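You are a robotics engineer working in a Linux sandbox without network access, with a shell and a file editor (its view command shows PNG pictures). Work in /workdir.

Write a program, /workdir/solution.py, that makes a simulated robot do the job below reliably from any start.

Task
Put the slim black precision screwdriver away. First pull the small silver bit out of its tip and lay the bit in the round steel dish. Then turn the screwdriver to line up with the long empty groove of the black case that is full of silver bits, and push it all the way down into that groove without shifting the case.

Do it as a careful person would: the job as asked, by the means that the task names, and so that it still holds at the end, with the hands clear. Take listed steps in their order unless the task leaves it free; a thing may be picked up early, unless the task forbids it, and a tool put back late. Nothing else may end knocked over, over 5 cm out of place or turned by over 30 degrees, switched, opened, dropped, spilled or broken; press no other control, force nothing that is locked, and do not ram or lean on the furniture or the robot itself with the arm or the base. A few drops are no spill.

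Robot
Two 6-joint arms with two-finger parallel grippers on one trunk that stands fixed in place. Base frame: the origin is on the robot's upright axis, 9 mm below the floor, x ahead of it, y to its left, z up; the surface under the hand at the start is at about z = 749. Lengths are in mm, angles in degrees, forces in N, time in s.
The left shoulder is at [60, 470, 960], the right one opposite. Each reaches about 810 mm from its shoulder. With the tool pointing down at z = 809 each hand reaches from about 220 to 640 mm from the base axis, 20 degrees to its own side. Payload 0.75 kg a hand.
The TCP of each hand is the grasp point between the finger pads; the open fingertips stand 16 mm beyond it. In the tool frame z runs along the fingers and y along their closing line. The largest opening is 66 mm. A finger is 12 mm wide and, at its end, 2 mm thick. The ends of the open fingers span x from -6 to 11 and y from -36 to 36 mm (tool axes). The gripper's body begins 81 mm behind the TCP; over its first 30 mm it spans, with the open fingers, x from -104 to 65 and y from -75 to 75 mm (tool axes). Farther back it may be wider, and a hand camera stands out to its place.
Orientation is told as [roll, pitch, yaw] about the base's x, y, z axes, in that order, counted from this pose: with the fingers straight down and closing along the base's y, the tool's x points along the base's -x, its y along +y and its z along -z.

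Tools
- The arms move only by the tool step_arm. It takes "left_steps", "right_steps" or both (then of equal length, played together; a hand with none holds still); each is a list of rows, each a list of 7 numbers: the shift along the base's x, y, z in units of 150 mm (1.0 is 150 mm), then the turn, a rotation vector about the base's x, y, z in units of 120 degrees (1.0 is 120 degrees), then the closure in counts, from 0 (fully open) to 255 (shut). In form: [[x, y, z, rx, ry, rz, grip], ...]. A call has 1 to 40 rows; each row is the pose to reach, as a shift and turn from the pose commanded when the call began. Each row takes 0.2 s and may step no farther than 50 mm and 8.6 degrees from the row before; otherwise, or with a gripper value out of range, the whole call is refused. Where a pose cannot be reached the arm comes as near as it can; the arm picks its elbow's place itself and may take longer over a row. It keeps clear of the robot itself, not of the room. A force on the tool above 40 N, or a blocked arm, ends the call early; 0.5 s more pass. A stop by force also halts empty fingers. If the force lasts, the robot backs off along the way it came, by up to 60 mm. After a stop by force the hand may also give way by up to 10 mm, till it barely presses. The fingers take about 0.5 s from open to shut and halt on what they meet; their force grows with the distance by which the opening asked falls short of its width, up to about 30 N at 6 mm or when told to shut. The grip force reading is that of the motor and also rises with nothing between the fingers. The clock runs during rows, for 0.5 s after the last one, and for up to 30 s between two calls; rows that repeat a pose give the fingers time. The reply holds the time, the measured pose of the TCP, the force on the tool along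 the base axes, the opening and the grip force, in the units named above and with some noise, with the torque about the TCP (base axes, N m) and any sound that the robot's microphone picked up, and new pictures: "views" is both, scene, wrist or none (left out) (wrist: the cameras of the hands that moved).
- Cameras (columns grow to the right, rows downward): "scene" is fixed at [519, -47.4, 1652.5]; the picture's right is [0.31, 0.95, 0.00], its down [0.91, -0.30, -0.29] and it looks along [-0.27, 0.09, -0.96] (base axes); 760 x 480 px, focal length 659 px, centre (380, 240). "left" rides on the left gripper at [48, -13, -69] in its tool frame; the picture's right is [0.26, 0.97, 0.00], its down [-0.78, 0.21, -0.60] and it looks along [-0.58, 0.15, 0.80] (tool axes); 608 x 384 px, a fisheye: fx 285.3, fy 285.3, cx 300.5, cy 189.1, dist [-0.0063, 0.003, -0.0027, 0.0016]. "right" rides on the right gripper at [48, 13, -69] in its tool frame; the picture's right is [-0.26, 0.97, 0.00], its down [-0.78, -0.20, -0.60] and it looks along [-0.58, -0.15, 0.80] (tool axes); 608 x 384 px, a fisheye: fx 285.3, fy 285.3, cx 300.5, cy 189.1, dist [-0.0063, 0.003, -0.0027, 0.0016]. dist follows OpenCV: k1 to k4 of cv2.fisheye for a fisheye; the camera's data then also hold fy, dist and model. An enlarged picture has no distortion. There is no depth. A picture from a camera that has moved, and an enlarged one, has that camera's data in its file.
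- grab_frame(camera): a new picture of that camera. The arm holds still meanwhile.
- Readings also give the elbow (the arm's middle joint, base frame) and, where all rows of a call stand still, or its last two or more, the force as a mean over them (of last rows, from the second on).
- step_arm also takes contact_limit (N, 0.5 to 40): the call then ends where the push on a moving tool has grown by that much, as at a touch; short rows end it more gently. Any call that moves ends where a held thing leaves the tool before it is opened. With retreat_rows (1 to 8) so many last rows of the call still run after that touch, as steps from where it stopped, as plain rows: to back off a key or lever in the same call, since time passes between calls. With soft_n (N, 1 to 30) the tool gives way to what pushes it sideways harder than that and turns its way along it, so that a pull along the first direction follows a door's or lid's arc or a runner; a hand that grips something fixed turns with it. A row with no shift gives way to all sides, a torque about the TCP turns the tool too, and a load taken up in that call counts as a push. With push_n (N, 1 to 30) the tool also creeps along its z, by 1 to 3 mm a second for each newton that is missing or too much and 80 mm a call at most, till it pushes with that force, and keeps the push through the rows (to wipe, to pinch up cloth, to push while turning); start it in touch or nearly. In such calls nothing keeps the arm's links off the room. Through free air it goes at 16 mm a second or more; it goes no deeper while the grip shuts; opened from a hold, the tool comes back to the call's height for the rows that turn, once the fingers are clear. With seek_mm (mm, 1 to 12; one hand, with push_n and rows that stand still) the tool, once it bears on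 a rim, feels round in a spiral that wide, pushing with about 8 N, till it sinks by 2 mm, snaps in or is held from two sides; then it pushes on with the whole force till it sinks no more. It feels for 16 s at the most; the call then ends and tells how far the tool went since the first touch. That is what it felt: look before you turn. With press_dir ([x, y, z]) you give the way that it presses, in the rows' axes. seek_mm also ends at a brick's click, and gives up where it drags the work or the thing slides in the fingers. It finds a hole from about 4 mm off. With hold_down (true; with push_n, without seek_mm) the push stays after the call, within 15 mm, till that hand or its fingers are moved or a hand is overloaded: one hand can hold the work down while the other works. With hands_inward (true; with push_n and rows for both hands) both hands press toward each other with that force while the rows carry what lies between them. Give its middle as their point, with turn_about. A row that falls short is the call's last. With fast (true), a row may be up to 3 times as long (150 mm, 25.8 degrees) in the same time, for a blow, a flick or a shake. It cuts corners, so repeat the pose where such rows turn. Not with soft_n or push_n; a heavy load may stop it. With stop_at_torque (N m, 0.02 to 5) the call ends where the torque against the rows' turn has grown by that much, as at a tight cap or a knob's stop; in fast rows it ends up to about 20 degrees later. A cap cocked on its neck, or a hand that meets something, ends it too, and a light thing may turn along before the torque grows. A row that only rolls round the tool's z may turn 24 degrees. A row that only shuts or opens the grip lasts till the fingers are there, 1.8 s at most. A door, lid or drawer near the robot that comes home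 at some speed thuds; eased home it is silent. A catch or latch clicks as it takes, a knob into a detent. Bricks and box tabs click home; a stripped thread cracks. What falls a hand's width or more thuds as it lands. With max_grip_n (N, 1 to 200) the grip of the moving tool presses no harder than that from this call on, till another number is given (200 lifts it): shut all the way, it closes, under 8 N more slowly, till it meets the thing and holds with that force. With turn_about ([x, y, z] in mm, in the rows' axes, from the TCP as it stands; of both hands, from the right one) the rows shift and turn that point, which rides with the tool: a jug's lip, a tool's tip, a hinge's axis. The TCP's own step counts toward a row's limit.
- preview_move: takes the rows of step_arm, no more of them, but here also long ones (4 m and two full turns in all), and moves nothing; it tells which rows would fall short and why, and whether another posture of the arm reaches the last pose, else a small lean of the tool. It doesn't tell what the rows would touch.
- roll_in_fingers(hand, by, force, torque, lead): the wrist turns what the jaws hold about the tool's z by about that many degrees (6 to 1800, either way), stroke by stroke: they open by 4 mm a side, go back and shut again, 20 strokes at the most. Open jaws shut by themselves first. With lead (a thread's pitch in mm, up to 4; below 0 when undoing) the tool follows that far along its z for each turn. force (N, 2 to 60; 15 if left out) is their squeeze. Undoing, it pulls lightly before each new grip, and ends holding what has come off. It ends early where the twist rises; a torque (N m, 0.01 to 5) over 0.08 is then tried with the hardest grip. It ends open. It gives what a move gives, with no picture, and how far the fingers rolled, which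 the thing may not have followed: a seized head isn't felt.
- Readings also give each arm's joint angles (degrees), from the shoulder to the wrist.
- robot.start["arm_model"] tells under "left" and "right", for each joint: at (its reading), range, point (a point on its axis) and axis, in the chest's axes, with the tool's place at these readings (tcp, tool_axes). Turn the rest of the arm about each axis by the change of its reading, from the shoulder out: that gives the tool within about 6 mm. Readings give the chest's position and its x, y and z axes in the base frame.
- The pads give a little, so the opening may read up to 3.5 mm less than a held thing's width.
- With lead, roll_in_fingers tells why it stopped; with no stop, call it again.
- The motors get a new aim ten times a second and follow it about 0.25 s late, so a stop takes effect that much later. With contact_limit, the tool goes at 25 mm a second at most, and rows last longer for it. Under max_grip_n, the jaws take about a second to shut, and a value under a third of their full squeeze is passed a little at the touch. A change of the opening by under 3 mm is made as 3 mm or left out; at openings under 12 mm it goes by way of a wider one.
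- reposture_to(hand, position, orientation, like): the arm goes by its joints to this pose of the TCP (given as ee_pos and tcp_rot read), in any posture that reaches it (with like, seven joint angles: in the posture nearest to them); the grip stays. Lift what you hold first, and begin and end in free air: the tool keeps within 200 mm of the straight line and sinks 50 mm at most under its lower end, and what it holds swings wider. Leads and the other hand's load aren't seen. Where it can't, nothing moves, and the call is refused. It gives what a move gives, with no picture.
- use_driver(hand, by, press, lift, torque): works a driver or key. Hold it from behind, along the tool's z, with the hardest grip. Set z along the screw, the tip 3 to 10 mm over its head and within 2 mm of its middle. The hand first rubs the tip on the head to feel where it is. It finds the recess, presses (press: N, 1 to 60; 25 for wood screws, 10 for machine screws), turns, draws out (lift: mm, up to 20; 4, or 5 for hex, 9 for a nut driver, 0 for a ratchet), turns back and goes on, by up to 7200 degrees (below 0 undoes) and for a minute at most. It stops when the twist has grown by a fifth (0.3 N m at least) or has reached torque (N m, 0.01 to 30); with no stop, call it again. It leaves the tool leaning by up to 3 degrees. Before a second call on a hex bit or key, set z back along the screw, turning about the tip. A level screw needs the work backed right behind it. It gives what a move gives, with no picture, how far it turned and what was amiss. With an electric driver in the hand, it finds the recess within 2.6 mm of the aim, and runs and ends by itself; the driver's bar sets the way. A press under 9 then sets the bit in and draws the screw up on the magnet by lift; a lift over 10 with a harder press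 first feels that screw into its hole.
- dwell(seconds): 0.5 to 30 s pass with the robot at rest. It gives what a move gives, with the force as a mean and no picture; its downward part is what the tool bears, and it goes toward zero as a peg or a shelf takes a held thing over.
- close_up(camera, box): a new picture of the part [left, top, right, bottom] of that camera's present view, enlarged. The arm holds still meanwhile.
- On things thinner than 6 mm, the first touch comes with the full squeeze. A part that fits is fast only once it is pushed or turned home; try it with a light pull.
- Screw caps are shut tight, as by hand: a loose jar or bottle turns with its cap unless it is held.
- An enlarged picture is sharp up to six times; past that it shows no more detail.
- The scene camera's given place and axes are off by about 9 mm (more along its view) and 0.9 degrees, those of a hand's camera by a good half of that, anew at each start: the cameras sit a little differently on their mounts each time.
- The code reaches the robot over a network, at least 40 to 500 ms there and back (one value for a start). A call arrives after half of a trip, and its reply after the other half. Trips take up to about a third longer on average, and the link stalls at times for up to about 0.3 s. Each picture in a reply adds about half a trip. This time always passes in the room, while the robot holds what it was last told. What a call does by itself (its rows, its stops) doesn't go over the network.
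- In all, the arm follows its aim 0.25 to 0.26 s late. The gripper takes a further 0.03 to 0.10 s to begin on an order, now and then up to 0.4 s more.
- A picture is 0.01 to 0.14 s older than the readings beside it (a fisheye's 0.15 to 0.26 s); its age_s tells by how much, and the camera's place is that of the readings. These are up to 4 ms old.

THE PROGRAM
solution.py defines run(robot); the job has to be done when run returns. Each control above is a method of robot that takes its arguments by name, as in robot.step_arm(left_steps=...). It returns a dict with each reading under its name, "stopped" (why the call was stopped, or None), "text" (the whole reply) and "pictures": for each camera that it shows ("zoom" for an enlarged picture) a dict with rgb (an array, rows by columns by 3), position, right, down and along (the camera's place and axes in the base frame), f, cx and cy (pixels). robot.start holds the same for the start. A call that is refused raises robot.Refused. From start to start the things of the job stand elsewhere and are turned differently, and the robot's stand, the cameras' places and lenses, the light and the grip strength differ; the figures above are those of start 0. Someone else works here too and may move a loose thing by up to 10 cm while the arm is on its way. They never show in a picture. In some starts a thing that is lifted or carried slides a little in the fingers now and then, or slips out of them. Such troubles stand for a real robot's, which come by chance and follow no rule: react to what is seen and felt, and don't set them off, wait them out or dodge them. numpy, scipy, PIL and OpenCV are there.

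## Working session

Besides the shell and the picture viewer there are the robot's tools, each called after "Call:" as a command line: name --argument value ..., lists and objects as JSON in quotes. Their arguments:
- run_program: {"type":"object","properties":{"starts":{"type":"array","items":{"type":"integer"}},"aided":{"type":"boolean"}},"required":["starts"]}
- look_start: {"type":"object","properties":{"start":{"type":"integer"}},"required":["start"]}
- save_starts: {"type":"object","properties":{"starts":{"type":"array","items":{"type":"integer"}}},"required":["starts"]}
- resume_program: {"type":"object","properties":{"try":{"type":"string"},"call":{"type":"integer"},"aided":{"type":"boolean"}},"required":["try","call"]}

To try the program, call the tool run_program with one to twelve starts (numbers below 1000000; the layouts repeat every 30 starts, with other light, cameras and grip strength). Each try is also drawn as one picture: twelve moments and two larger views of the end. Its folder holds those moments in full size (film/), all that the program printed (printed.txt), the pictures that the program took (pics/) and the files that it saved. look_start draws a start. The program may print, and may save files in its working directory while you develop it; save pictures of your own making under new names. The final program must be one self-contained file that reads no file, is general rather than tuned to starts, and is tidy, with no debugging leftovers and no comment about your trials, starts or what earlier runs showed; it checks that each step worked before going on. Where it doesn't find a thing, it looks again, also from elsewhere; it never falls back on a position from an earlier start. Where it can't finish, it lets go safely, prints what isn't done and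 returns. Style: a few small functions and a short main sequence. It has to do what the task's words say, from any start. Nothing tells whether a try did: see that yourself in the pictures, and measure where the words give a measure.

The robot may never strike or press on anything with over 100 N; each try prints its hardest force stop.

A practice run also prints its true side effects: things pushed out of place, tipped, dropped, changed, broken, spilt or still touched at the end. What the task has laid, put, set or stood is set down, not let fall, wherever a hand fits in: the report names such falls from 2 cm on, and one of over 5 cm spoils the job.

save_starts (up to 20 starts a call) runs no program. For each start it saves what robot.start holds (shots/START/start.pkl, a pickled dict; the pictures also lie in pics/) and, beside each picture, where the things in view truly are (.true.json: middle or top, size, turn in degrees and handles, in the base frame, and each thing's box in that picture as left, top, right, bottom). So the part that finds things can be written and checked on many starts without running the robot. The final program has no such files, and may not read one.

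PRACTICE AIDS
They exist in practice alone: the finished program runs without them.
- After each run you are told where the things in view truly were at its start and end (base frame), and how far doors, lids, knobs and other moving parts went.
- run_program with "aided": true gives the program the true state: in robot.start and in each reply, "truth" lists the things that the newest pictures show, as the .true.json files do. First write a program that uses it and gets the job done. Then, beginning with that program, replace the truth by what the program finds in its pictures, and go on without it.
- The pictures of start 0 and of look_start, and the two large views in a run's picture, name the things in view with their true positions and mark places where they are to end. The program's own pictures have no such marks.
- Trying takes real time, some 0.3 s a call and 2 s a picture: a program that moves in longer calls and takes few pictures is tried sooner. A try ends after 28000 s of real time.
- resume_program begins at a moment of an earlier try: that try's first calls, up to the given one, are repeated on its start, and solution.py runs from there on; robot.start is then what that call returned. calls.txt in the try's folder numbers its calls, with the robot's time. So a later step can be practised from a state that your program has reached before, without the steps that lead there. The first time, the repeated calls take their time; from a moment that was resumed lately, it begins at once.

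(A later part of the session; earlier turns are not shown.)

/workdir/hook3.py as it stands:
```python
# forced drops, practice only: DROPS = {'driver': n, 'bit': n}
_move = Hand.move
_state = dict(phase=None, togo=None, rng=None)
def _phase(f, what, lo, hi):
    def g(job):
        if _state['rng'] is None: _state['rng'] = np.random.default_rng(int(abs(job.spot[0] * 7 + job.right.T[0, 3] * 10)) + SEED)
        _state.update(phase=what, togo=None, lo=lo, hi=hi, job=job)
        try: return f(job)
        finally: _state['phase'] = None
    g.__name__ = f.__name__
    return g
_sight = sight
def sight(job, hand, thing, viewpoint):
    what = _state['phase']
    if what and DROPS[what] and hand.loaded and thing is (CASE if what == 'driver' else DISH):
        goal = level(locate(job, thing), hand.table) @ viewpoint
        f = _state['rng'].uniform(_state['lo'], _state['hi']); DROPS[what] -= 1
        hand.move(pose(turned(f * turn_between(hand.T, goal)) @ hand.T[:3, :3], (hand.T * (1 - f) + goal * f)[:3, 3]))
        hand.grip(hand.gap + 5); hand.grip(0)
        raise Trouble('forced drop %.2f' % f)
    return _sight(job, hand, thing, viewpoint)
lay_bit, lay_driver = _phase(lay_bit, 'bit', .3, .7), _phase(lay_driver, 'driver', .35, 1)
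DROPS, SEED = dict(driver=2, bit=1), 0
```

```bash
cd /workdir && cat mk.sh && wc -l part1.py part2.py part3.py dev.py hook3.py && cat part1.py
```

```text
cat part1.py part2.py part3.py dev.py $1 > solution.py && python3 -c "import solution"
  476 part1.py
  179 part2.py
  522 part3.py
   60 dev.py
   23 hook3.py
 1260 total
"""Puts the precision screwdriver away: its bit into the steel dish, itself into the case's groove.

The right hand holds the screwdriver and the left hand takes the bit. The joints' readings are some
millimetres and degrees off, so each hand finds its own fingertips and its target in its own camera
and closes the gap between them. Lengths are in mm, angles in degrees, poses are 4 x 4 matrices.
"""
from collections import namedtuple
from contextlib import suppress
from itertools import product

import cv2
import numpy as np
from numpy.linalg import inv, norm
from scipy.ndimage import gaussian_filter1d, map_coordinates
from scipy.spatial.transform import Rotation


class Trouble(Exception):
    """A step did not work."""


# ---------------------------------------------------------------- geometry

UP = np.array([0., 0., 1.])
DOWN = np.diag([-1., 1., -1.])      # tool axes with the fingers straight down


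def rot(axes, angles):
    return Rotation.from_euler(axes, angles, degrees=True).as_matrix()


def pose(R=np.eye(3), p=(0, 0, 0)):
    T = np.eye(4)
    T[:3, :3], T[:3, 3] = R, p
    return T


def shift(x=0., y=0., z=0.):
    return pose(p=(x, y, z))


def moved(T, by):
    return shift(*by) @ T


def apply(T, points):
    return np.asarray(points, float) @ T[:3, :3].T + T[:3, 3]


def turned(vector):
    return Rotation.from_rotvec(vector, degrees=True).as_matrix()


def turn_between(A, B):
    return Rotation.from_matrix(B[:3, :3] @ A[:3, :3].T).as_rotvec(degrees=True)


def heading(T):
    return np.degrees(np.arctan2(T[1, 0], T[0, 0]))


def upright(T):
    """The same place and x axis, rolled so that y is level."""
    slope = -np.degrees(np.arcsin(T[2, 0]))
    return pose(rot('ZY', [heading(T), slope]), T[:3, 3])


def level(T, z):
    return pose(rot('z', heading(T)), (*T[:2, 3], z))


def apart(A, B):
    return norm((A - B)[:3, 3])


def pitched(angle):
    """Tool axes pointing down and, by this angle, away from the side of the hand's camera."""
    return pose(rot('y', -angle) @ DOWN)


# ---------------------------------------------------------------- shapes, each a list of convex pieces

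def lathe(profile):
    a = np.linspace(0, 2 * np.pi, 20, endpoint=False)
    rings = [np.c_[np.full(20, x), r * np.cos(a), r * np.sin(a)] for x, r in profile]
    return [np.vstack(pair) for pair in zip(rings, rings[1:])]


def slab(half_x, half_y, radius, heights, x=0.):
    a = np.linspace(0, np.pi / 2, 8)
    corner = np.c_[half_x - radius + radius * np.cos(a), half_y - radius + radius * np.sin(a)]
    rim = np.vstack([corner * s for s in ((1, 1), (-1, 1), (-1, -1), (1, -1))]) + (x, 0)
    return [np.vstack([np.c_[rim, np.full(32, z)] for z in heights])]


def fingers(gap, sections):
    """Both fingers, from the middle between their tips; a section is (z, x from, x to, thickness)."""
    return [np.array([(x, side * (gap / 2 + y), z) for z, x0, x1, t in sections
                      for x in (x0, x1) for y in (0, t)]) for side in (-1, 1)]


def placed(T, pieces):
    return [apply(T, piece) for piece in pieces]


FINGER_END = [(0, -5, 5, 1.5), (-30, -8.8, 11.5, 14.2)]
FINGER_ROOT = [(-28, -18, 12, 20), (-46, -18, 12, 20)]
WHOLE_FINGER = [(0, -5, 5, 1.5), (-70, -16, 23, 40)]

# Screwdriver: x runs along it from its middle to the socket. Case: x runs from the groove to the bits.
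SOCKET, BIT_OUT, DRIVER_RADIUS = 54., 12., 6.
GROOVE_X, CASE_HEIGHT = -35.8, 20.
DISH_FLOOR, DISH_HEIGHT, DISH_RADIUS = 14., 29., 52.
CASE_TOP = slab(53, 65, 7, [CASE_HEIGHT - 2.5, CASE_HEIGHT - 2])
GROOVE = slab(7.6, 61, 5, [CASE_HEIGHT], GROOVE_X)

# `origin` and `seen_at` are heights over the table; a fit worse than `least_fit` is not believed.
Thing = namedtuple('Thing', 'name shape origin seen_at least_fit')
DRIVER = Thing('screwdriver', lathe([(-52.6, 6.5), (-42, 6.5), (-29, 5.6), (-19, 5.6), (-18, 5.95), (27.5, 5.95),
                                     (35, 3.85), (SOCKET, 3.72)]), 6., 6., .5)
DRIVER_CAP = lathe([(-54, 5.4), (-52.8, 5.9)])
DRIVER_END = lathe([(-54, 7), (-51, 7)])
DRIVER_CORE = lathe([(-52, 4.5), (-30, 4.5)])
DRIVER_HOLD = lathe([(-22, 8), (2, 8)])
SOCKET_RIM = lathe([(SOCKET - .1, 3.72), (SOCKET, 3.72)])
BIT = lathe([(SOCKET, 2.2), (SOCKET + 3, 2.2), (SOCKET + 4, 1.6), (SOCKET + BIT_OUT, 1.2)])
NO_ROLL = (1, 1, 1, .001, 1, 1)
FRONT = Thing('front', lathe([(0, 6), (SOCKET + BIT_OUT, 6)]), 6., 6., .62)
CASE = Thing('case', slab(53, 65, 7, [0, CASE_HEIGHT]), 0., 12., .68)
DISH = Thing('dish', slab(DISH_RADIUS, DISH_RADIUS, DISH_RADIUS, [DISH_HEIGHT]), 0., 22., .62)


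def relief(points):
    """The height of the case and its bits under points given in its frame."""
    x, y = points[..., 0], abs(points[..., 1])
    return np.select([(abs(x - 14.5) < 32) & (y < 55), (abs(x - GROOVE_X) < 8) & (y < 60), (abs(x) < 53) & (y < 65)],
                     [35., 7., CASE_HEIGHT])


def resting(driver):
    """The pose in the case's frame at which a screwdriver over this place comes to rest."""
    along, slopes = np.arange(-SOCKET, SOCKET), np.linspace(-.6, .6, 61)
    under = relief(apply(level(driver, 0), np.outer(along, (1, 0, 0)))) + np.where(along < 30, DRIVER_RADIUS, 4)
    heights = (under - np.outer(slopes, along)).max(1)
    lowest = np.argmin(heights - 6 * slopes)
    return level(driver, heights[lowest]) @ pose(rot('y', -np.degrees(np.arctan(slopes[lowest]))))


# ---------------------------------------------------------------- pictures

class View:
    """A picture with its camera. `hidden` marks what the hand itself covers."""

    def __init__(self, picture):
        self.rgb = picture['rgb'].astype(np.float32)
        self.f, self.centre = picture['f'], np.array([picture['cx'], picture['cy']]) - .5
        axes = np.array([picture['right'], picture['down'], picture['along']]).T
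        self.pose = pose(Rotation.from_matrix(axes).as_matrix(), picture['position'])
        self.fisheye = picture.get('model') == 'fisheye'
        self.light = cv2.GaussianBlur(self.rgb[..., 0] - .25 * self.rgb[..., 2], (0, 0), .8)
        self.hidden = np.zeros(self.light.shape, np.uint8)
        if self.fisheye:
            rows, columns = np.indices(self.light.shape)
            self.hidden[np.hypot(columns - self.centre[0], rows - self.centre[1]) > self.f] = 1

    def project(self, points):
        q = apply(inv(self.pose), points)
        if self.fisheye:
            r = norm(q[..., :2], axis=-1, keepdims=True) + 1e-9
            return q[..., :2] / r * np.arctan2(r, q[..., 2:]) * self.f + self.centre
        return q[..., :2] / np.maximum(q[..., 2:], 1) * self.f + self.centre

    def scale(self, point):
        """Pixels per mm at a point."""
        return self.f / norm(point - self.pose[:3, 3])

    def cover(self, pieces, grow=0):
        mask = np.zeros(self.light.shape, np.uint8)
        for piece in pieces:
            corners = np.clip(self.project(piece), -5e3, 5e3).round().astype(np.int32)
            cv2.fillConvexPoly(mask, cv2.convexHull(corners), 1)
        return cv2.dilate(mask, np.ones((2 * grow + 1, 2 * grow + 1), np.uint8))

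    def sample(self, points):
        """The colours at a grid of points, and whether each point is in plain sight."""
        u, v = np.moveaxis(self.project(points).astype(np.float32), -1, 0)
        hidden = cv2.remap(self.hidden, u, v, cv2.INTER_NEAREST, borderValue=1)
        return cv2.remap(self.rgb, u, v, cv2.INTER_LINEAR), hidden == 0


def outline(view, T, pieces, hidden):
    """Visible points on a shape's outline, in its own frame, with their outward normals in the picture."""
    points, normals = [], []
    for piece in pieces:
        uv = view.project(apply(T, piece))
        depth = apply(inv(view.pose) @ T, piece)[:, 2]
        a = cv2.convexHull(uv.astype(np.float32), returnPoints=False)[:, 0]
        b = np.roll(a, -1)
        lengths = norm(uv[b] - uv[a], axis=1) + 1e-9
        ends = np.cumsum(lengths)
        at = np.arange(2, ends[-1], max(4, ends[-1] / 800))
        k = np.searchsorted(ends, at)
        a, b, t = a[k], b[k], 1 - (ends[k] - at) / lengths[k]
        t = t * depth[a] / (t * depth[a] + (1 - t) * depth[b])
        points.append(piece[a] + t[:, None] * (piece[b] - piece[a]))
        normals.append((uv[b] - uv[a])[:, ::-1] * (1, -1) / lengths[k, None])
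    points, normals = np.vstack(points), np.vstack(normals)
    u, v = (view.project(apply(T, points)) + 2.5 * normals).round().astype(int).T
    keep = (u > 4) & (v > 4) & (u < hidden.shape[1] - 5) & (v < hidden.shape[0] - 5)
    keep[keep] = (hidden | view.cover(placed(T, pieces)))[v[keep], u[keep]] == 0
    return points[keep], normals[keep]


def find_edges(image, uv, normals, reach):
    """For each point the sharpest step from dark to light along its normal, and that step's contrast."""
    steps = np.arange(-reach - 8, reach + 8.01, .5)
    u, v = np.moveaxis(uv[:, None] + steps[:, None] * normals[:, None], -1, 0)
    lines = np.dstack([map_coordinates(channel, [v, u], order=1, mode='nearest') for channel in cv2.split(image)])
    sharp, soft = (2 * gaussian_filter1d(lines, width, 1, order=1, mode='nearest') for width in (1.5, 8))
    size = np.sqrt((sharp ** 2).mean(2)) + 1e-6
    rise = (size - np.sqrt((soft ** 2).mean(2))) * (1 + sharp.mean(2) / size) / 2
    level = np.maximum(np.roll(lines.mean(2), 5, axis=1), 0) + 15
    score = rise / np.sqrt(level) * np.exp(-.5 * (steps / (1.2 * reach)) ** 2)
    rows, k = np.arange(len(uv)), score[:, 16:-16].argmax(1) + 16
    k += rise[rows[:, None], k[:, None] + np.arange(-2, 3)].argmax(1) - 2
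    before, peak, after = (rise[rows, k + i] for i in (-1, 0, 1))
    fine = np.clip((after - before) / (2 * np.maximum(2 * peak - before - after, 1e-6)), -1, 1)
    return uv + (steps[k] + .5 * fine)[:, None] * normals, peak / level[rows, k]


# A dark shape in an image; `hidden` gives, for a pose, the mask of where its outline cannot be seen.
Part = namedtuple('Part', 'pieces image least_contrast hidden', defaults=[lambda T: 0])


def rough_fit(view, guess, parts, doubt, blur):
    """Of many small shifts and turns of the guess, the one whose outlines best follow the picture's slopes."""
    outlines = []
    for part in parts:
        points, normals = outline(view, guess, part.pieces, view.hidden | part.hidden(guess))
        smooth = cv2.GaussianBlur(np.log(np.atleast_3d(part.image).mean(2).clip(0) + 20), (0, 0), blur)
        slope = np.dstack(np.gradient(smooth)[::-1]) * blur * (1 - view.hidden[..., None])
        every = len(points) // 70 + 1
        outlines.append((points[::every], normals[::every], np.pad(slope, ((1, 1), (1, 1), (0, 0)))))
    chance = np.random.default_rng(0)
    tries = chance.uniform(-1, 1, (4000, 6)) * doubt * (1.7, 1.7, 1.7, .7, .7, 1)
    for spread in (.3, .2, .1, 0):
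        score = 0
        for points, normals, slope in outlines:
            uv = view.project(apply(guess, points + tries[:, None, :3] + np.cross(np.radians(tries[:, None, 3:]), points)))
            u, v = np.moveaxis(np.clip(uv + 1.5, 0, np.array(slope.shape[1::-1]) - 1).astype(int), -1, 0)
            score += np.tanh(5 * (slope[v, u] * normals).sum(2)).sum(1)
        leaders = tries[np.argsort(-score * (1 - .02 * ((tries / doubt) ** 2).sum(1)))[:30]]
        tries = np.tile(leaders, (30, 1)) + chance.normal(0, spread, (900, 6)) * doubt
    return leaders[0]


def fit(view, guess, parts, doubt, slack=.3, rough=True):
    """Moves a pose till the outlines of its parts lie on the picture's edges.

    `doubt` is how far the guess may be off along and about its axes. Returns the pose and, for each
    part, the share of its outline that lies within `slack` of an edge.
    """
    def at(x):
        return guess @ pose(turned(x[3:]), x[:3])

    def misses(x):
        return ((view.project(apply(at(x), points)) - edges) * normals).sum(1)

    pixels, stiffness = view.scale(guess[:3, 3]), np.diag(1 / np.square(doubt))
    reach = np.clip(max(doubt[:3]) * pixels / (3 if rough else 6), 6, 40)
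    x = rough_fit(view, guess, parts, doubt, reach / 3) if rough else np.zeros(6)
    for reach in [*np.geomspace(reach, 4, 6), 4, 4]:
        found = []
        for number, part in enumerate(parts):
            points, normals = outline(view, at(x), part.pieces, view.hidden | part.hidden(at(x)))
            if len(points) < (1 if number else 15):
                return guess, np.zeros(len(parts))
            edges, contrast = find_edges(part.image, view.project(apply(at(x), points)), normals, round(reach))
            found.append((points, normals, edges, contrast > part.least_contrast, np.full(len(points), number)))
        points, normals, edges, clear, numbers = map(np.concatenate, zip(*found))
        for _ in range(5):
            miss = misses(x)
            slopes = np.array([(misses(x + .01 * step) - miss) / .01 for step in np.eye(6)])
            scale = max(.8, reach / 4)
            weights = clear / (1 + (miss / scale) ** 2) / (2.5 * scale) ** 2
            x = x - np.linalg.solve(slopes * weights @ slopes.T + stiffness, slopes @ (weights * miss) + stiffness @ x)
    good = clear & (abs(misses(x)) < max(1.6, slack * pixels))
    return at(x), np.array([good[numbers == number].mean() for number in range(len(parts))])


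def without_glints(image, size):
    """The picture without bright specks narrower than so many pixels."""
    size = int(np.clip(size, 2, 14)) | 1
    return cv2.morphologyEx(image, cv2.MORPH_OPEN, np.ones((size, size), np.uint8))


def greyness(rgb):
    return 1 - (rgb[..., 0] - rgb[..., 2]) / (rgb[..., 0] + rgb[..., 2] + 30)


def colourfulness(view):
    return np.clip(1 - greyness(cv2.GaussianBlur(view.rgb, (0, 0), 1.2)), 0, .25) * 400


def cap_edge(view):
    """Seen from behind, the screwdriver's black body ends at the near edge of its silver cap."""
    return Part(DRIVER_CAP, 255 - cv2.GaussianBlur(view.rgb, (0, 0), .8), .015,
                lambda T: 1 - view.cover(placed(T, DRIVER_CORE)))


def driver_body(view, guess, covered):
    image = without_glints(cv2.GaussianBlur(view.rgb, (0, 0), .8), 1.5 * view.scale(guess[:3, 3]))
    return Part(DRIVER.shape, image, .015, lambda T: view.cover(placed(T, covered), 2))


def fit_driver(view, guess, doubt):
    behind = apply(inv(guess), view.pose[:3, 3])[0] < -60
    parts = [driver_body(view, guess, DRIVER_END), cap_edge(view)] if behind else [driver_body(view, guess, [])]
    T, shares = fit(view, guess, parts, np.multiply(doubt, NO_ROLL))
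    return upright(T), .8 * shares[0] + .2 * shares[-1]


def fit_driver_front(view, guess, doubt):
    body = driver_body(view, guess, DRIVER_HOLD + BIT)
    rim = Part(SOCKET_RIM, body.image, .015, lambda T: view.cover(placed(T, DRIVER.shape + BIT)))
    T, shares = fit(view, guess, [body, rim, rim], np.multiply(doubt, NO_ROLL))
    return upright(T), .85 * shares[0] + .15 * shares[1]


def fit_dish(view, guess, doubt):
    T, shares = fit(view, guess, [Part(DISH.shape, colourfulness(view), .015)], np.minimum(doubt, (99, 99, 99, 1, 1, 1)), 2)
    return T, shares[0]


def fit_case(view, guess, doubt):
    """By its grey top, since the walls mirror the table; the groove tells which way round it lies."""
    top = Part(CASE_TOP, cv2.erode(cv2.medianBlur(colourfulness(view), 5), None), .035)
    groove = Part(GROOVE, cv2.GaussianBlur(view.rgb.mean(2), (0, 0), 1.2), .008)
    T, top_share = fit(view, guess, [top], doubt, .8)
    _, groove_share = fit(view, T, [groove], (.7, .7, .3, .1, .1, .2), .8, rough=False)
    return T, (top_share[0] * groove_share[0]) ** .5


def fit_thing(view, thing, guess, doubt):
    """The thing's pose in a close picture, `doubt` mm or so from the guess, and how well it fits, from 0 to 1."""
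    fitter = fit_driver if thing is DRIVER else fit_driver_front if thing is FRONT else fit_case if thing is CASE else fit_dish
    return fitter(view, guess, (doubt, doubt, doubt, min(doubt / 3, 4), min(doubt / 3, 4), doubt / 2))


def best(results):
    return max(results, key=lambda result: result[1])


def socket_empty(view, guess):
    """Without the bit, the socket's mouth is a black hole."""
    driver, quality = fit_thing(view, FRONT, guess, 3)
    y, z = np.mgrid[-1:1.1:.5, -1:1.1:.5]
    mouth, _ = view.sample(apply(driver, np.dstack([0 * y + SOCKET, y, z])))
    return quality > FRONT.least_fit and np.median(mouth) < .12 * np.median(view.rgb)


def disc(size):
    return cv2.getStructuringElement(cv2.MORPH_ELLIPSE, (size, size))


def lying_bit(view, place, reach, on_wood):
    """The bit near a place, seen as a small, long patch of sharp edges on a plain ground; None if there is none."""
    y, x = np.mgrid[-reach - 15:reach + 15:1 / 3, -reach - 15:reach + 15:1 / 3]
    rgb, seen = view.sample(np.dstack([x, y, 0 * x]) + place)
    fine, coarse = (cv2.GaussianBlur(np.log(rgb + 40) - .5 * np.log(300 - rgb), (0, 0), width) for width in (1, 2))
    sharpness, warmth = norm(fine - coarse, axis=2), 1 - greyness(cv2.GaussianBlur(rgb, (0, 0), 2))
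    foreign = ~seen | on_wood & (warmth < .6 * np.percentile(warmth, 80))
    ground = cv2.dilate(cv2.erode(np.uint8(foreign), disc(31)), disc(49)) == 0
    for least in np.maximum(np.geomspace(.25, .09, 7), 5 * np.median(sharpness)):
        sharp = cv2.morphologyEx(np.uint8(ground & (sharpness > least)), cv2.MORPH_CLOSE, disc(7))
        for patch in cv2.findContours(sharp, cv2.RETR_LIST, cv2.CHAIN_APPROX_SIMPLE)[0]:
            patch = np.float32(patch) / 3 - reach - 15
            (u, v), (a, b), angle = cv2.minAreaRect(patch)
            away = np.hypot(x - u, y - v)
            shortest = 16 if ground[away < 8].all() else 9
            if shortest < max(a, b) < 27 and 4.5 < min(a, b) < 10 and cv2.contourArea(patch) > .45 * a * b:
                around = ground & (abs(away - 19) < 5)
                plain = np.sum(sharpness[around] < .05) / (around.sum() + 500)
                note('   #%d bit' % view.n, np.array([u, v, a, b, angle]), float(least), cv2.contourArea(patch) / a / b, plain)
                if np.hypot(u, v) < reach and plain > (.75 if on_wood else .5):
                    return pose(rot('z', angle + 90 * (b > a)), place + (u, v, 0))


def driver_by_case(before, after, case):
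    """The screwdriver's pose in the case's frame, from what has changed between two pictures; None if it is not there."""
    y, x = np.mgrid[-170:170:.5, -170:170:.5]
    points = np.dstack([x, y, 0 * x + CASE_HEIGHT])
    old, new = (np.log(cv2.GaussianBlur(view.sample(apply(case, points))[0][..., 0], (0, 0), 1.5) + 10)
                for view in (before, after))
    change = new - old - np.median(new - old)
    changed = (change < -.5) & (relief(points) == 0) | (change > .25) & (abs(x) < 62) & (abs(y) < 72)
    changed = cv2.morphologyEx(np.uint8(changed), cv2.MORPH_OPEN, disc(7))
    changed = cv2.morphologyEx(changed, cv2.MORPH_CLOSE, disc(25))
    count, labels = cv2.connectedComponents(changed)
    for patch in (points[labels == label] for label in range(1, count)):
        axis = np.linalg.eigh(np.cov(patch.T))[1][:, -1]
        along = (patch - patch.mean(0)) @ axis
        if 75 < np.ptp(along) < 125 and len(patch) / 4 < 18 * np.ptp(along):
            to_middle = axis * (along.min() + along.max()) / 2
            middle, eye = patch.mean(0) + to_middle, apply(inv(case), after.pose[:3, 3])
            driver = pose(rot('z', np.degrees(np.arctan2(to_middle[1], to_middle[0]))), middle)
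            return resting(moved(driver, (eye - middle) * (resting(driver)[2, 3] - CASE_HEIGHT) / eye[2]))


# ---------------------------------------------------------------- the table from above

CELL = 1.5
PLAN_X, PLAN_Y = np.meshgrid(np.arange(160, 700, CELL), np.arange(-420, 560, CELL), indexing='ij')


def plan(view, z):
    """The picture laid flat at a height: its colours, what is in sight, and its lightness against the wood."""
    rgb, seen = view.sample(np.dstack([PLAN_X, PLAN_Y, np.full_like(PLAN_X, z)]))
    light = rgb[..., 0] - .25 * rgb[..., 2]
    wood = seen & (greyness(rgb) < .82) & (light > 50)
    return rgb, seen, light / (np.median(light[wood]) if wood.any() else 255)


def average(image, angle, region):
    """The picture's mean over a region around each cell; `region` tests x and y in axes turned by the angle."""
    n = int(95 / CELL)
    inside = region(*np.tensordot(rot('z', -angle)[:2, :2], CELL * np.mgrid[-n:n + 1, -n:n + 1], 1))
    return cv2.filter2D(image.astype(np.float32), -1, (inside / inside.sum()).astype(np.float32))


def likeness(view, thing, table):
    """For each turn and each cell of the plan, how much the picture looks like the thing there."""
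    rgb, seen, light = plan(view, table + thing.seen_at)
    if thing is DRIVER:
        around = cv2.morphologyEx(cv2.GaussianBlur(light, (0, 0), 1), cv2.MORPH_CLOSE, np.ones((15, 15), np.uint8))
        like = np.clip((1 - light / np.maximum(around, .4)) * 1.6, 0, 1) * (around > .45) * seen
        busy = np.maximum(like, light < .45) * seen
        return [average(like, a, lambda x, y: (abs(x) < 50) & (abs(y) < 4))
                - 1.5 * average(busy, a, lambda x, y: (abs(x) < 55) & (abs(abs(y) - 15) < 4))
                - .3 * average(busy, a, lambda x, y: (abs(abs(x) - 78) < 8) & (abs(y) < 6)) for a in range(0, 180, 5)]
    if thing is CASE:
        like = np.where(seen, np.clip((.62 - light) / .3, 0, 1), .4)
        return [average(like, a, lambda x, y: np.maximum(abs(x) - 53, abs(y) - 65) < -6)
                - average(like, a, lambda x, y: abs(np.maximum(abs(x) - 53, abs(y) - 65) - 12) < 5)
                for a in range(0, 180, 5)]
    lit = seen & (light > .7)
    wood = np.median(greyness(rgb)[lit]) if lit.any() else .5
    like = np.where(seen, np.clip((greyness(rgb) - wood) / (.93 - wood), 0, 1) * np.clip(light * 4 - .6, 0, 1), .4)
    return [average(like, 0, lambda x, y: np.hypot(x, y) < 42)
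            - average(like, 0, lambda x, y: abs(np.hypot(x, y) - 60) < 5)]


def candidates(view, thing, table, count=3):
    """Rough poses where the picture looks most like the thing, the likeliest first."""
    scores = np.array(likeness(view, thing, table))
    best, found = scores.max(0), []
    while len(found) < count and best.max() > .3:
        i, j = np.unravel_index(best.argmax(), best.shape)
        place = (PLAN_X[i, j], PLAN_Y[i, j], table + thing.origin)
        found.append(pose(rot('z', 5 * scores[:, i, j].argmax()), place))
        best[np.hypot(PLAN_X - place[0], PLAN_Y - place[1]) < 60] = 0
    return found


def bare_spot(view, table, driver):
    """A place within reach of both hands with much bare table around it; the screwdriver does not count."""
    _, seen, light = plan(view, table)
    light = cv2.GaussianBlur(light, (0, 0), 1)
    rough = cv2.morphologyEx(light, cv2.MORPH_GRADIENT, np.ones((5, 5), np.uint8)) > .22
    along, across, _ = np.moveaxis(apply(inv(driver), np.dstack([PLAN_X, PLAN_Y, 0 * PLAN_X + table])), -1, 0)
    bare = seen & (light > .5) & ~rough | (abs(along) < 80) & (abs(across) < 20)
    room = cv2.distanceTransform(bare.astype(np.uint8), cv2.DIST_L2, 5) * CELL
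    score = np.minimum(room, 90) - .15 * np.hypot(PLAN_X - 340, PLAN_Y - 10)
    score[(np.hypot(PLAN_X - 60, abs(PLAN_Y) + 470) > 610) | (PLAN_X < 300)] = -np.inf
    i, j = np.unravel_index(score.argmax(), score.shape)
    return np.array([PLAN_X[i, j], PLAN_Y[i, j], table])
```

```bash
cd /workdir && cat part2.py dev.py hook3.py
```

```text
# ---------------------------------------------------------------- cameras and arms

class Camera:
    """`table` is the table's height as this camera has it: a rough figure till it is measured."""

    def __init__(self, robot, name):
        self.robot, self.name, self.table, self.held = robot, name, 740., None
        self.wide = View(robot.start['pictures'][name])

    def look(self, points=None, margin=0):
        """A new picture: the whole view, or enlarged around the points with a margin in mm."""
        if points is None:
            reply = self.robot.grab_frame(camera=self.name)
        else:
            uv, size = self.wide.project(points), np.array(self.wide.light.shape[::-1])
            margin *= self.wide.scale(points.mean(0))
            border = np.array([60 * self.wide.fisheye, 0])
            low = np.clip(uv.min(0) - margin, border, size - border - 40)
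            high = np.clip(uv.max(0) + margin, low + 40, size - border)
            reply = self.robot.close_up(camera=self.name, box=[int(x) for x in (*low, *high)])
        return View(next(iter(reply['pictures'].values())))


class Hand(Camera):
    """An arm. `T` is the pose of the middle between its fingertips, `held` that of the screwdriver from there."""

    PLAY = np.array([.14, .95, .38, .1, .16, .14])    # how far friction lets each joint trail its command
    NOTICE = np.array([.04, .06, .07, .15, .12, .15])  # the least change of a joint that is worth a command
    BULK = [(0, 0, -200), (48, 0, -69), (-42, 0, -95), (0, 67, -95), (0, -67, -95)]  # wrist, camera and gripper

    def __init__(self, robot, side):
        super().__init__(robot, side)
        self.sign = 1 if side == 'right' else -1
        self.shoulder = np.array([60., -470. * self.sign, 960.])
        self.tip, self.closure = shift(z=16), 0
        self.read(robot.start)
        self.mount = inv(self.tcp) @ self.wide.pose
        self.aim, self.way, self.play = self.q, np.zeros(6), self.PLAY

    @property
    def T(self):
        return self.tcp @ self.tip

    @property
    def loaded(self):
        return self.closure == 255 and self.gap > .8

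    def read(self, reply):
        self.tcp = pose(rot('xyz', reply[self.name + '_tcp_rot']) @ DOWN, reply[self.name + '_ee_pos'])
        self.q, self.gap = self.joints(self.tcp), reply[self.name + '_finger_gap']
        self.force = np.array(reply[self.name + '_wrist_force'])

    def forward(self, q):
        upper = rot('ZY', [self.sign * q[0], q[1]])
        lower = upper @ rot('y', q[2])
        R = lower @ rot('ZYZ', [self.sign * q[3], q[4], self.sign * q[5]])
        return pose(R, self.shoulder + upper @ (60, 0, 300) + 300 * lower[:, 2] + 200 * R[:, 2])

    def joints(self, tcp):
        wrist = apply(tcp, (0, 0, -200)) - self.shoulder
        upper, kink = np.hypot(60, 300), np.arctan2(60, 300)
        bend = np.arccos(np.clip((wrist @ wrist - upper ** 2 - 300 ** 2) / (600 * upper), -1, 1))
        lean = np.arctan2(norm(wrist[:2]), wrist[2]) - np.arctan2(300 * np.sin(bend), upper + 300 * np.cos(bend))
        swing = np.arctan2(wrist[1], wrist[0])
        lower = Rotation.from_euler('ZY', [swing, lean + bend])
        a, b, c = (lower.inv() * Rotation.from_matrix(tcp[:3, :3])).as_euler('ZYZ')
        return np.degrees([self.sign * swing, lean - kink, bend + kink, self.sign * a, b, self.sign * c])

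    def stretch(self, T):
        """How far the wrist is from the shoulder with the fingertips at this pose."""
        return norm(apply(T @ inv(self.tip), (0, 0, -200)) - self.shoulder)

    def cramp(self, T):
        """How much too near the trunk the hand is at this pose."""
        return 200 - apply(T @ inv(self.tip), self.BULK)[:, 0].min()

    def strain(self, T):
        """How far a pose lies outside what the arm reaches with ease."""
        q = self.joints(T @ inv(self.tip))
        wrist = max(20 - q[4], abs(q[3]) - 140, abs(q[5]) - 150, 0)
        return max(self.stretch(T) - 560, 0) + 2 * max(self.cramp(T) + 12, 0) + 5 * wrist

    def within_reach(self, T):
        inward = self.shoulder - apply(T @ inv(self.tip), (0, 0, -200))
        T = moved(T, inward * max(1 - 580 / norm(inward), 0))
        return shift(max(self.cramp(T), 0)) @ T

    def command(self, aims, **options):
        """Sends joint angles as rows, with more rows between those that lie far apart; tells why it ended early."""
        path, last = [], self.aim
        for aim in aims:
            A, B = self.forward(last), self.forward(aim)
            count = int(max(apart(A, B) / 45, norm(turn_between(A, B)) / 8)) + 1
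            path += list(np.linspace(last, aim, count + 1)[1:])
            last = aim
        for first in range(0, len(path), 40):
            A, part = self.forward(self.aim), path[first:first + 40]
            rows = [[*((B - A)[:3, 3] / 150), *(turn_between(A, B) / 120), self.closure]
                    for B in map(self.forward, part)]
            reply = self.robot.step_arm(**{self.name + '_steps': rows}, **options)
            self.read(reply)
            self.aim = self.q if reply['stopped'] else part[-1]
            if reply['stopped']:
                return reply['stopped']

    def move(self, goal, step=25., touching=False):
        """Goes straight to the goal, leading each joint by its play, and learns from where it ends up."""
        if self.stretch(goal) > 600:
            raise Trouble(f'the {self.name} hand does not reach far enough')
        ahead = self.joints(goal @ inv(self.tip)) - self.q
        if abs(ahead[3] + ahead[5]) > 120:
            halfway = self.forward(self.q + ahead / 2) @ self.tip
            self.move(pose(halfway[:3, :3], (self.T + goal)[:3, 3] / 2), step)
        start, way, at, aims = self.T, np.zeros(6), self.q, []
        turn, travel = turn_between(start, goal), (goal - start)[:3, 3]
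        count = int(max(norm(travel) / step, norm(turn) / 5)) + 1
        for share in np.arange(1, count + 1) / count:
            q = self.joints(pose(turned(share * turn) @ start[:3, :3], start[:3, 3] + share * travel) @ inv(self.tip))
            worth = abs(q - at) > self.NOTICE
            way, at = np.where(worth, np.sign(q - at), way), np.where(worth, q, at)
            aims.append(at + way * self.play)
        stopped = self.command(aims + aims[-1:] * 2)
        if stopped:
            raise Trouble(f'the {self.name} arm was stopped: {stopped}')
        if not touching:
            miss = (at - self.q) * abs(way)
            miss *= np.where(abs(miss) > .3, 1, .6)
            turned_back = (way * self.way < 0) & (norm(travel) < 30) & (norm(turn) < 5)
            play = np.clip(self.play + .5 * turned_back * way * miss, .5 * self.PLAY, 1.5 * self.PLAY)
            self.aim, self.play = self.aim - miss + way * (play - self.play), play
        self.way = np.where(way != 0, way, self.way)

    def settle(self, goal, within=1.2, step=25.):
        for _ in range(8):
            self.move(goal, step)
            if apart(goal, self.T) < within and norm(turn_between(self.T, goal)) < within:
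                return
        if apart(goal, self.T) > within + 8:
            raise Trouble(f'the {self.name} hand does not get to its place')

    def lowered(self, T, depth):
        """A pose farther down and a little toward the shoulder: so the soft arm presses without dragging."""
        inward = (self.shoulder - T[:3, 3]) * (1, 1, 0)
        return moved(T, depth * (.45 * inward / norm(inward) - UP))

    def touch_down(self, goal, above, below, must_touch=True):
        """Goes down in small steps, from so far above the goal to so far below, till something holds the hand back."""
        self.settle(self.lowered(goal, -above), 1 + above / 10)
        for depth in np.arange(3 - above, below + 1, 3):
            before = self.T[2, 3]
            self.move(self.lowered(goal, depth), 8, touching=True)
            note('   down', depth, self.T[2, 3] - before, self.T[2, 3] - goal[2, 3] + depth, self.force)
            lag = self.T[2, 3] - goal[2, 3] + depth
            if before - self.T[2, 3] < 1 and lag > (4 if self.force[2] > 2 else 9):
                return
        if must_touch:
            raise Trouble(f'the {self.name} hand felt nothing under it')

    def grip(self, gap):
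        """Sets the opening with the arm at ease; 0 shuts the fingers with their full force."""
        self.closure = round(255 * (1 - gap / 66))
        self.command([self.q] * 6)

    def look(self, points=None, margin=0):
        self.wide.pose = self.tcp @ self.mount
        view = super().look(points, margin)
        view.hidden |= view.cover(placed(self.T, fingers(self.gap, WHOLE_FINGER)), 4)
        return view

    def find_fingertips(self):
        """Where the open fingers are from the TCP, by the hand's own camera, and how well that fits."""
        ends, roots = fingers(self.gap, FINGER_END), fingers(self.gap, FINGER_ROOT)
        self.wide.pose = self.tcp @ self.mount
        view = super().look(np.vstack(placed(self.T, ends)), 16)
        part = Part(ends, without_glints(view.light, 5), .03, lambda T: view.cover(placed(T, roots), 2))
        T, shares = fit(view, self.T, [part], (8, 8, 8, .4, .4, .4))
        return inv(self.tcp) @ T, shares[0]


# ---------------- development only
import pickle as _pickle, traceback as _tb
np.set_printoptions(precision=1, suppress=True, linewidth=170)
_LOG, _PICS, _CALLS = [], [], [0]
import builtins as _b, io as _io
_NOTES = _io.StringIO()
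def _p(*a): _b.print(*a, file=_NOTES)
def print(*a): _b.print('[%d]' % _CALLS[0], *[str(x)[:900 if 'Traceback' in str(x) or 'File' in str(x) else 110] for x in a]); _p('[%d] PRINT' % _CALLS[0], *a)
def note(*a): _p('[%d]' % _CALLS[0], *[round(float(x), 2) if isinstance(x, float) else x for x in a])
def truth(robot, cam, seen=None):
    if 'truth' not in robot._r.start: return
    r = robot.grab_frame(camera=cam); ts = r.get('truth', [])
    g = [t for t in ts if t['name'] == 'bit case groove']; d = [t for t in ts if 'precision' in t['name']]
    if g and d and cam != 'left':
        G = pose(rot('z', (g[0]['yaw'] - 90) % 180), g[0]['top'])
        t = apply(inv(G), d[0]['centre']) + (0, 0, 7)
        note('TRUE', t, d[0]['tilt'], 'groove', np.array(g[0]['top'][:2] + [g[0]['yaw']]), *(() if seen is None else ('seen-true', seen[:3, 3] + (0, 0, 28.5) - t)))
    else: note('TRUE', [(t['name'][:9], t.get('centre', t.get('top')), t.get('tilt')) for t in ts if 'precision' in t['name'] or 'dish' in t['name'] or ('bit' in t['name'] and 'case' not in t['name'] and t['size'][2] < 24 and t.get('tilt', 0) > 45)])
_init = View.__init__
def _view(self, picture):
    _init(self, picture); self.n = len(_PICS); _PICS.append(dict(pic=dict(picture), call=_CALLS[0]))
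View.__init__ = _view
_fit_thing = fit_thing
def fit_thing(view, thing, guess, doubt, *a, **k):
    T, q = _fit_thing(view, thing, guess, doubt, *a, **k)
    _LOG.append(dict(n=view.n, hidden=np.packbits(view.hidden), thing=thing.name, guess=guess, doubt=doubt, T=T, q=q))
    if doubt not in (12, 15) or q > .6: _p('   #%d %s d%.0f q%.2f' % (view.n, thing.name[:5], doubt, q), T[:3, 3], (T - guess)[:3, 3], turn_between(guess, T))
    return T, q
_fit_driver = fit_driver
def fit_driver(view, guess, doubts, *a):
    T, q = _fit_driver(view, guess, doubts, *a)
    if doubts[0] != doubts[1]: _LOG.append(dict(n=view.n, hidden=np.packbits(view.hidden), thing='screwdriver', guess=guess, doubt=doubts, T=T, q=q)); _p('   #%d in hand' % view.n)
    return T, q
class _Robot:
    def __init__(s, r):
        s._r = r
        if len(r.start.get('pictures', {})) < 3:
            s.start = dict(r.dwell(seconds=.5)); s.start['pictures'] = {c: r.grab_frame(camera=c)['pictures'][c] for c in ('scene', 'left', 'right')}
    def __getattr__(s, k):
        f = getattr(s._r, k)
        if k in ('start', 'Refused'): return f
        def g(**kw):
            r = f(**kw); _CALLS[0] += 1
            _LOG.append(dict(call=_CALLS[0], fn=k, kw=kw, r={a: b for a, b in r.items() if a != 'pictures'}))
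            for l in r.get('text', '').split('\n'):
                if any(w in l for w in ('sound', 'heard', 'click', 'thud', 'microphone')): note('SOUND', l)
            if r.get('stopped'): note('STOPPED', r['stopped'])
            return r
        return g
_run = run
def run(robot):
    try: _run(_Robot(robot))
    except Exception: print(_tb.format_exc()[-900:])
    finally:
        for p in _PICS: p['pic']['rgb'] = cv2.imencode('.jpg', np.ascontiguousarray(p['pic']['rgb'][..., ::-1]), [cv2.IMWRITE_JPEG_QUALITY, 97, cv2.IMWRITE_JPEG_SAMPLING_FACTOR, cv2.IMWRITE_JPEG_SAMPLING_FACTOR_444])[1]
        open('notes.txt', 'w').write(_NOTES.getvalue())
        _pickle.dump(dict(log=_LOG, pics=_PICS), open('log.pkl', 'wb'))

# forced drops, practice only: DROPS = {'driver': n, 'bit': n}
_move = Hand.move
_state = dict(phase=None, togo=None, rng=None)
def _phase(f, what, lo, hi):
    def g(job):
        if _state['rng'] is None: _state['rng'] = np.random.default_rng(int(abs(job.spot[0] * 7 + job.right.T[0, 3] * 10)) + SEED)
        _state.update(phase=what, togo=None, lo=lo, hi=hi, job=job)
        try: return f(job)
        finally: _state['phase'] = None
    g.__name__ = f.__name__
    return g
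_sight = sight
def sight(job, hand, thing, viewpoint):
    what = _state['phase']
    if what and DROPS[what] and hand.loaded and thing is (CASE if what == 'driver' else DISH):
        goal = level(locate(job, thing), hand.table) @ viewpoint
        f = _state['rng'].uniform(_state['lo'], _state['hi']); DROPS[what] -= 1
        hand.move(pose(turned(f * turn_between(hand.T, goal)) @ hand.T[:3, :3], (hand.T * (1 - f) + goal * f)[:3, 3]))
        hand.grip(hand.gap + 5); hand.grip(0)
        raise Trouble('forced drop %.2f' % f)
    return _sight(job, hand, thing, viewpoint)
lay_bit, lay_driver = _phase(lay_bit, 'bit', .3, .7), _phase(lay_driver, 'driver', .35, 1)
DROPS, SEED = dict(driver=2, bit=1), 0
```

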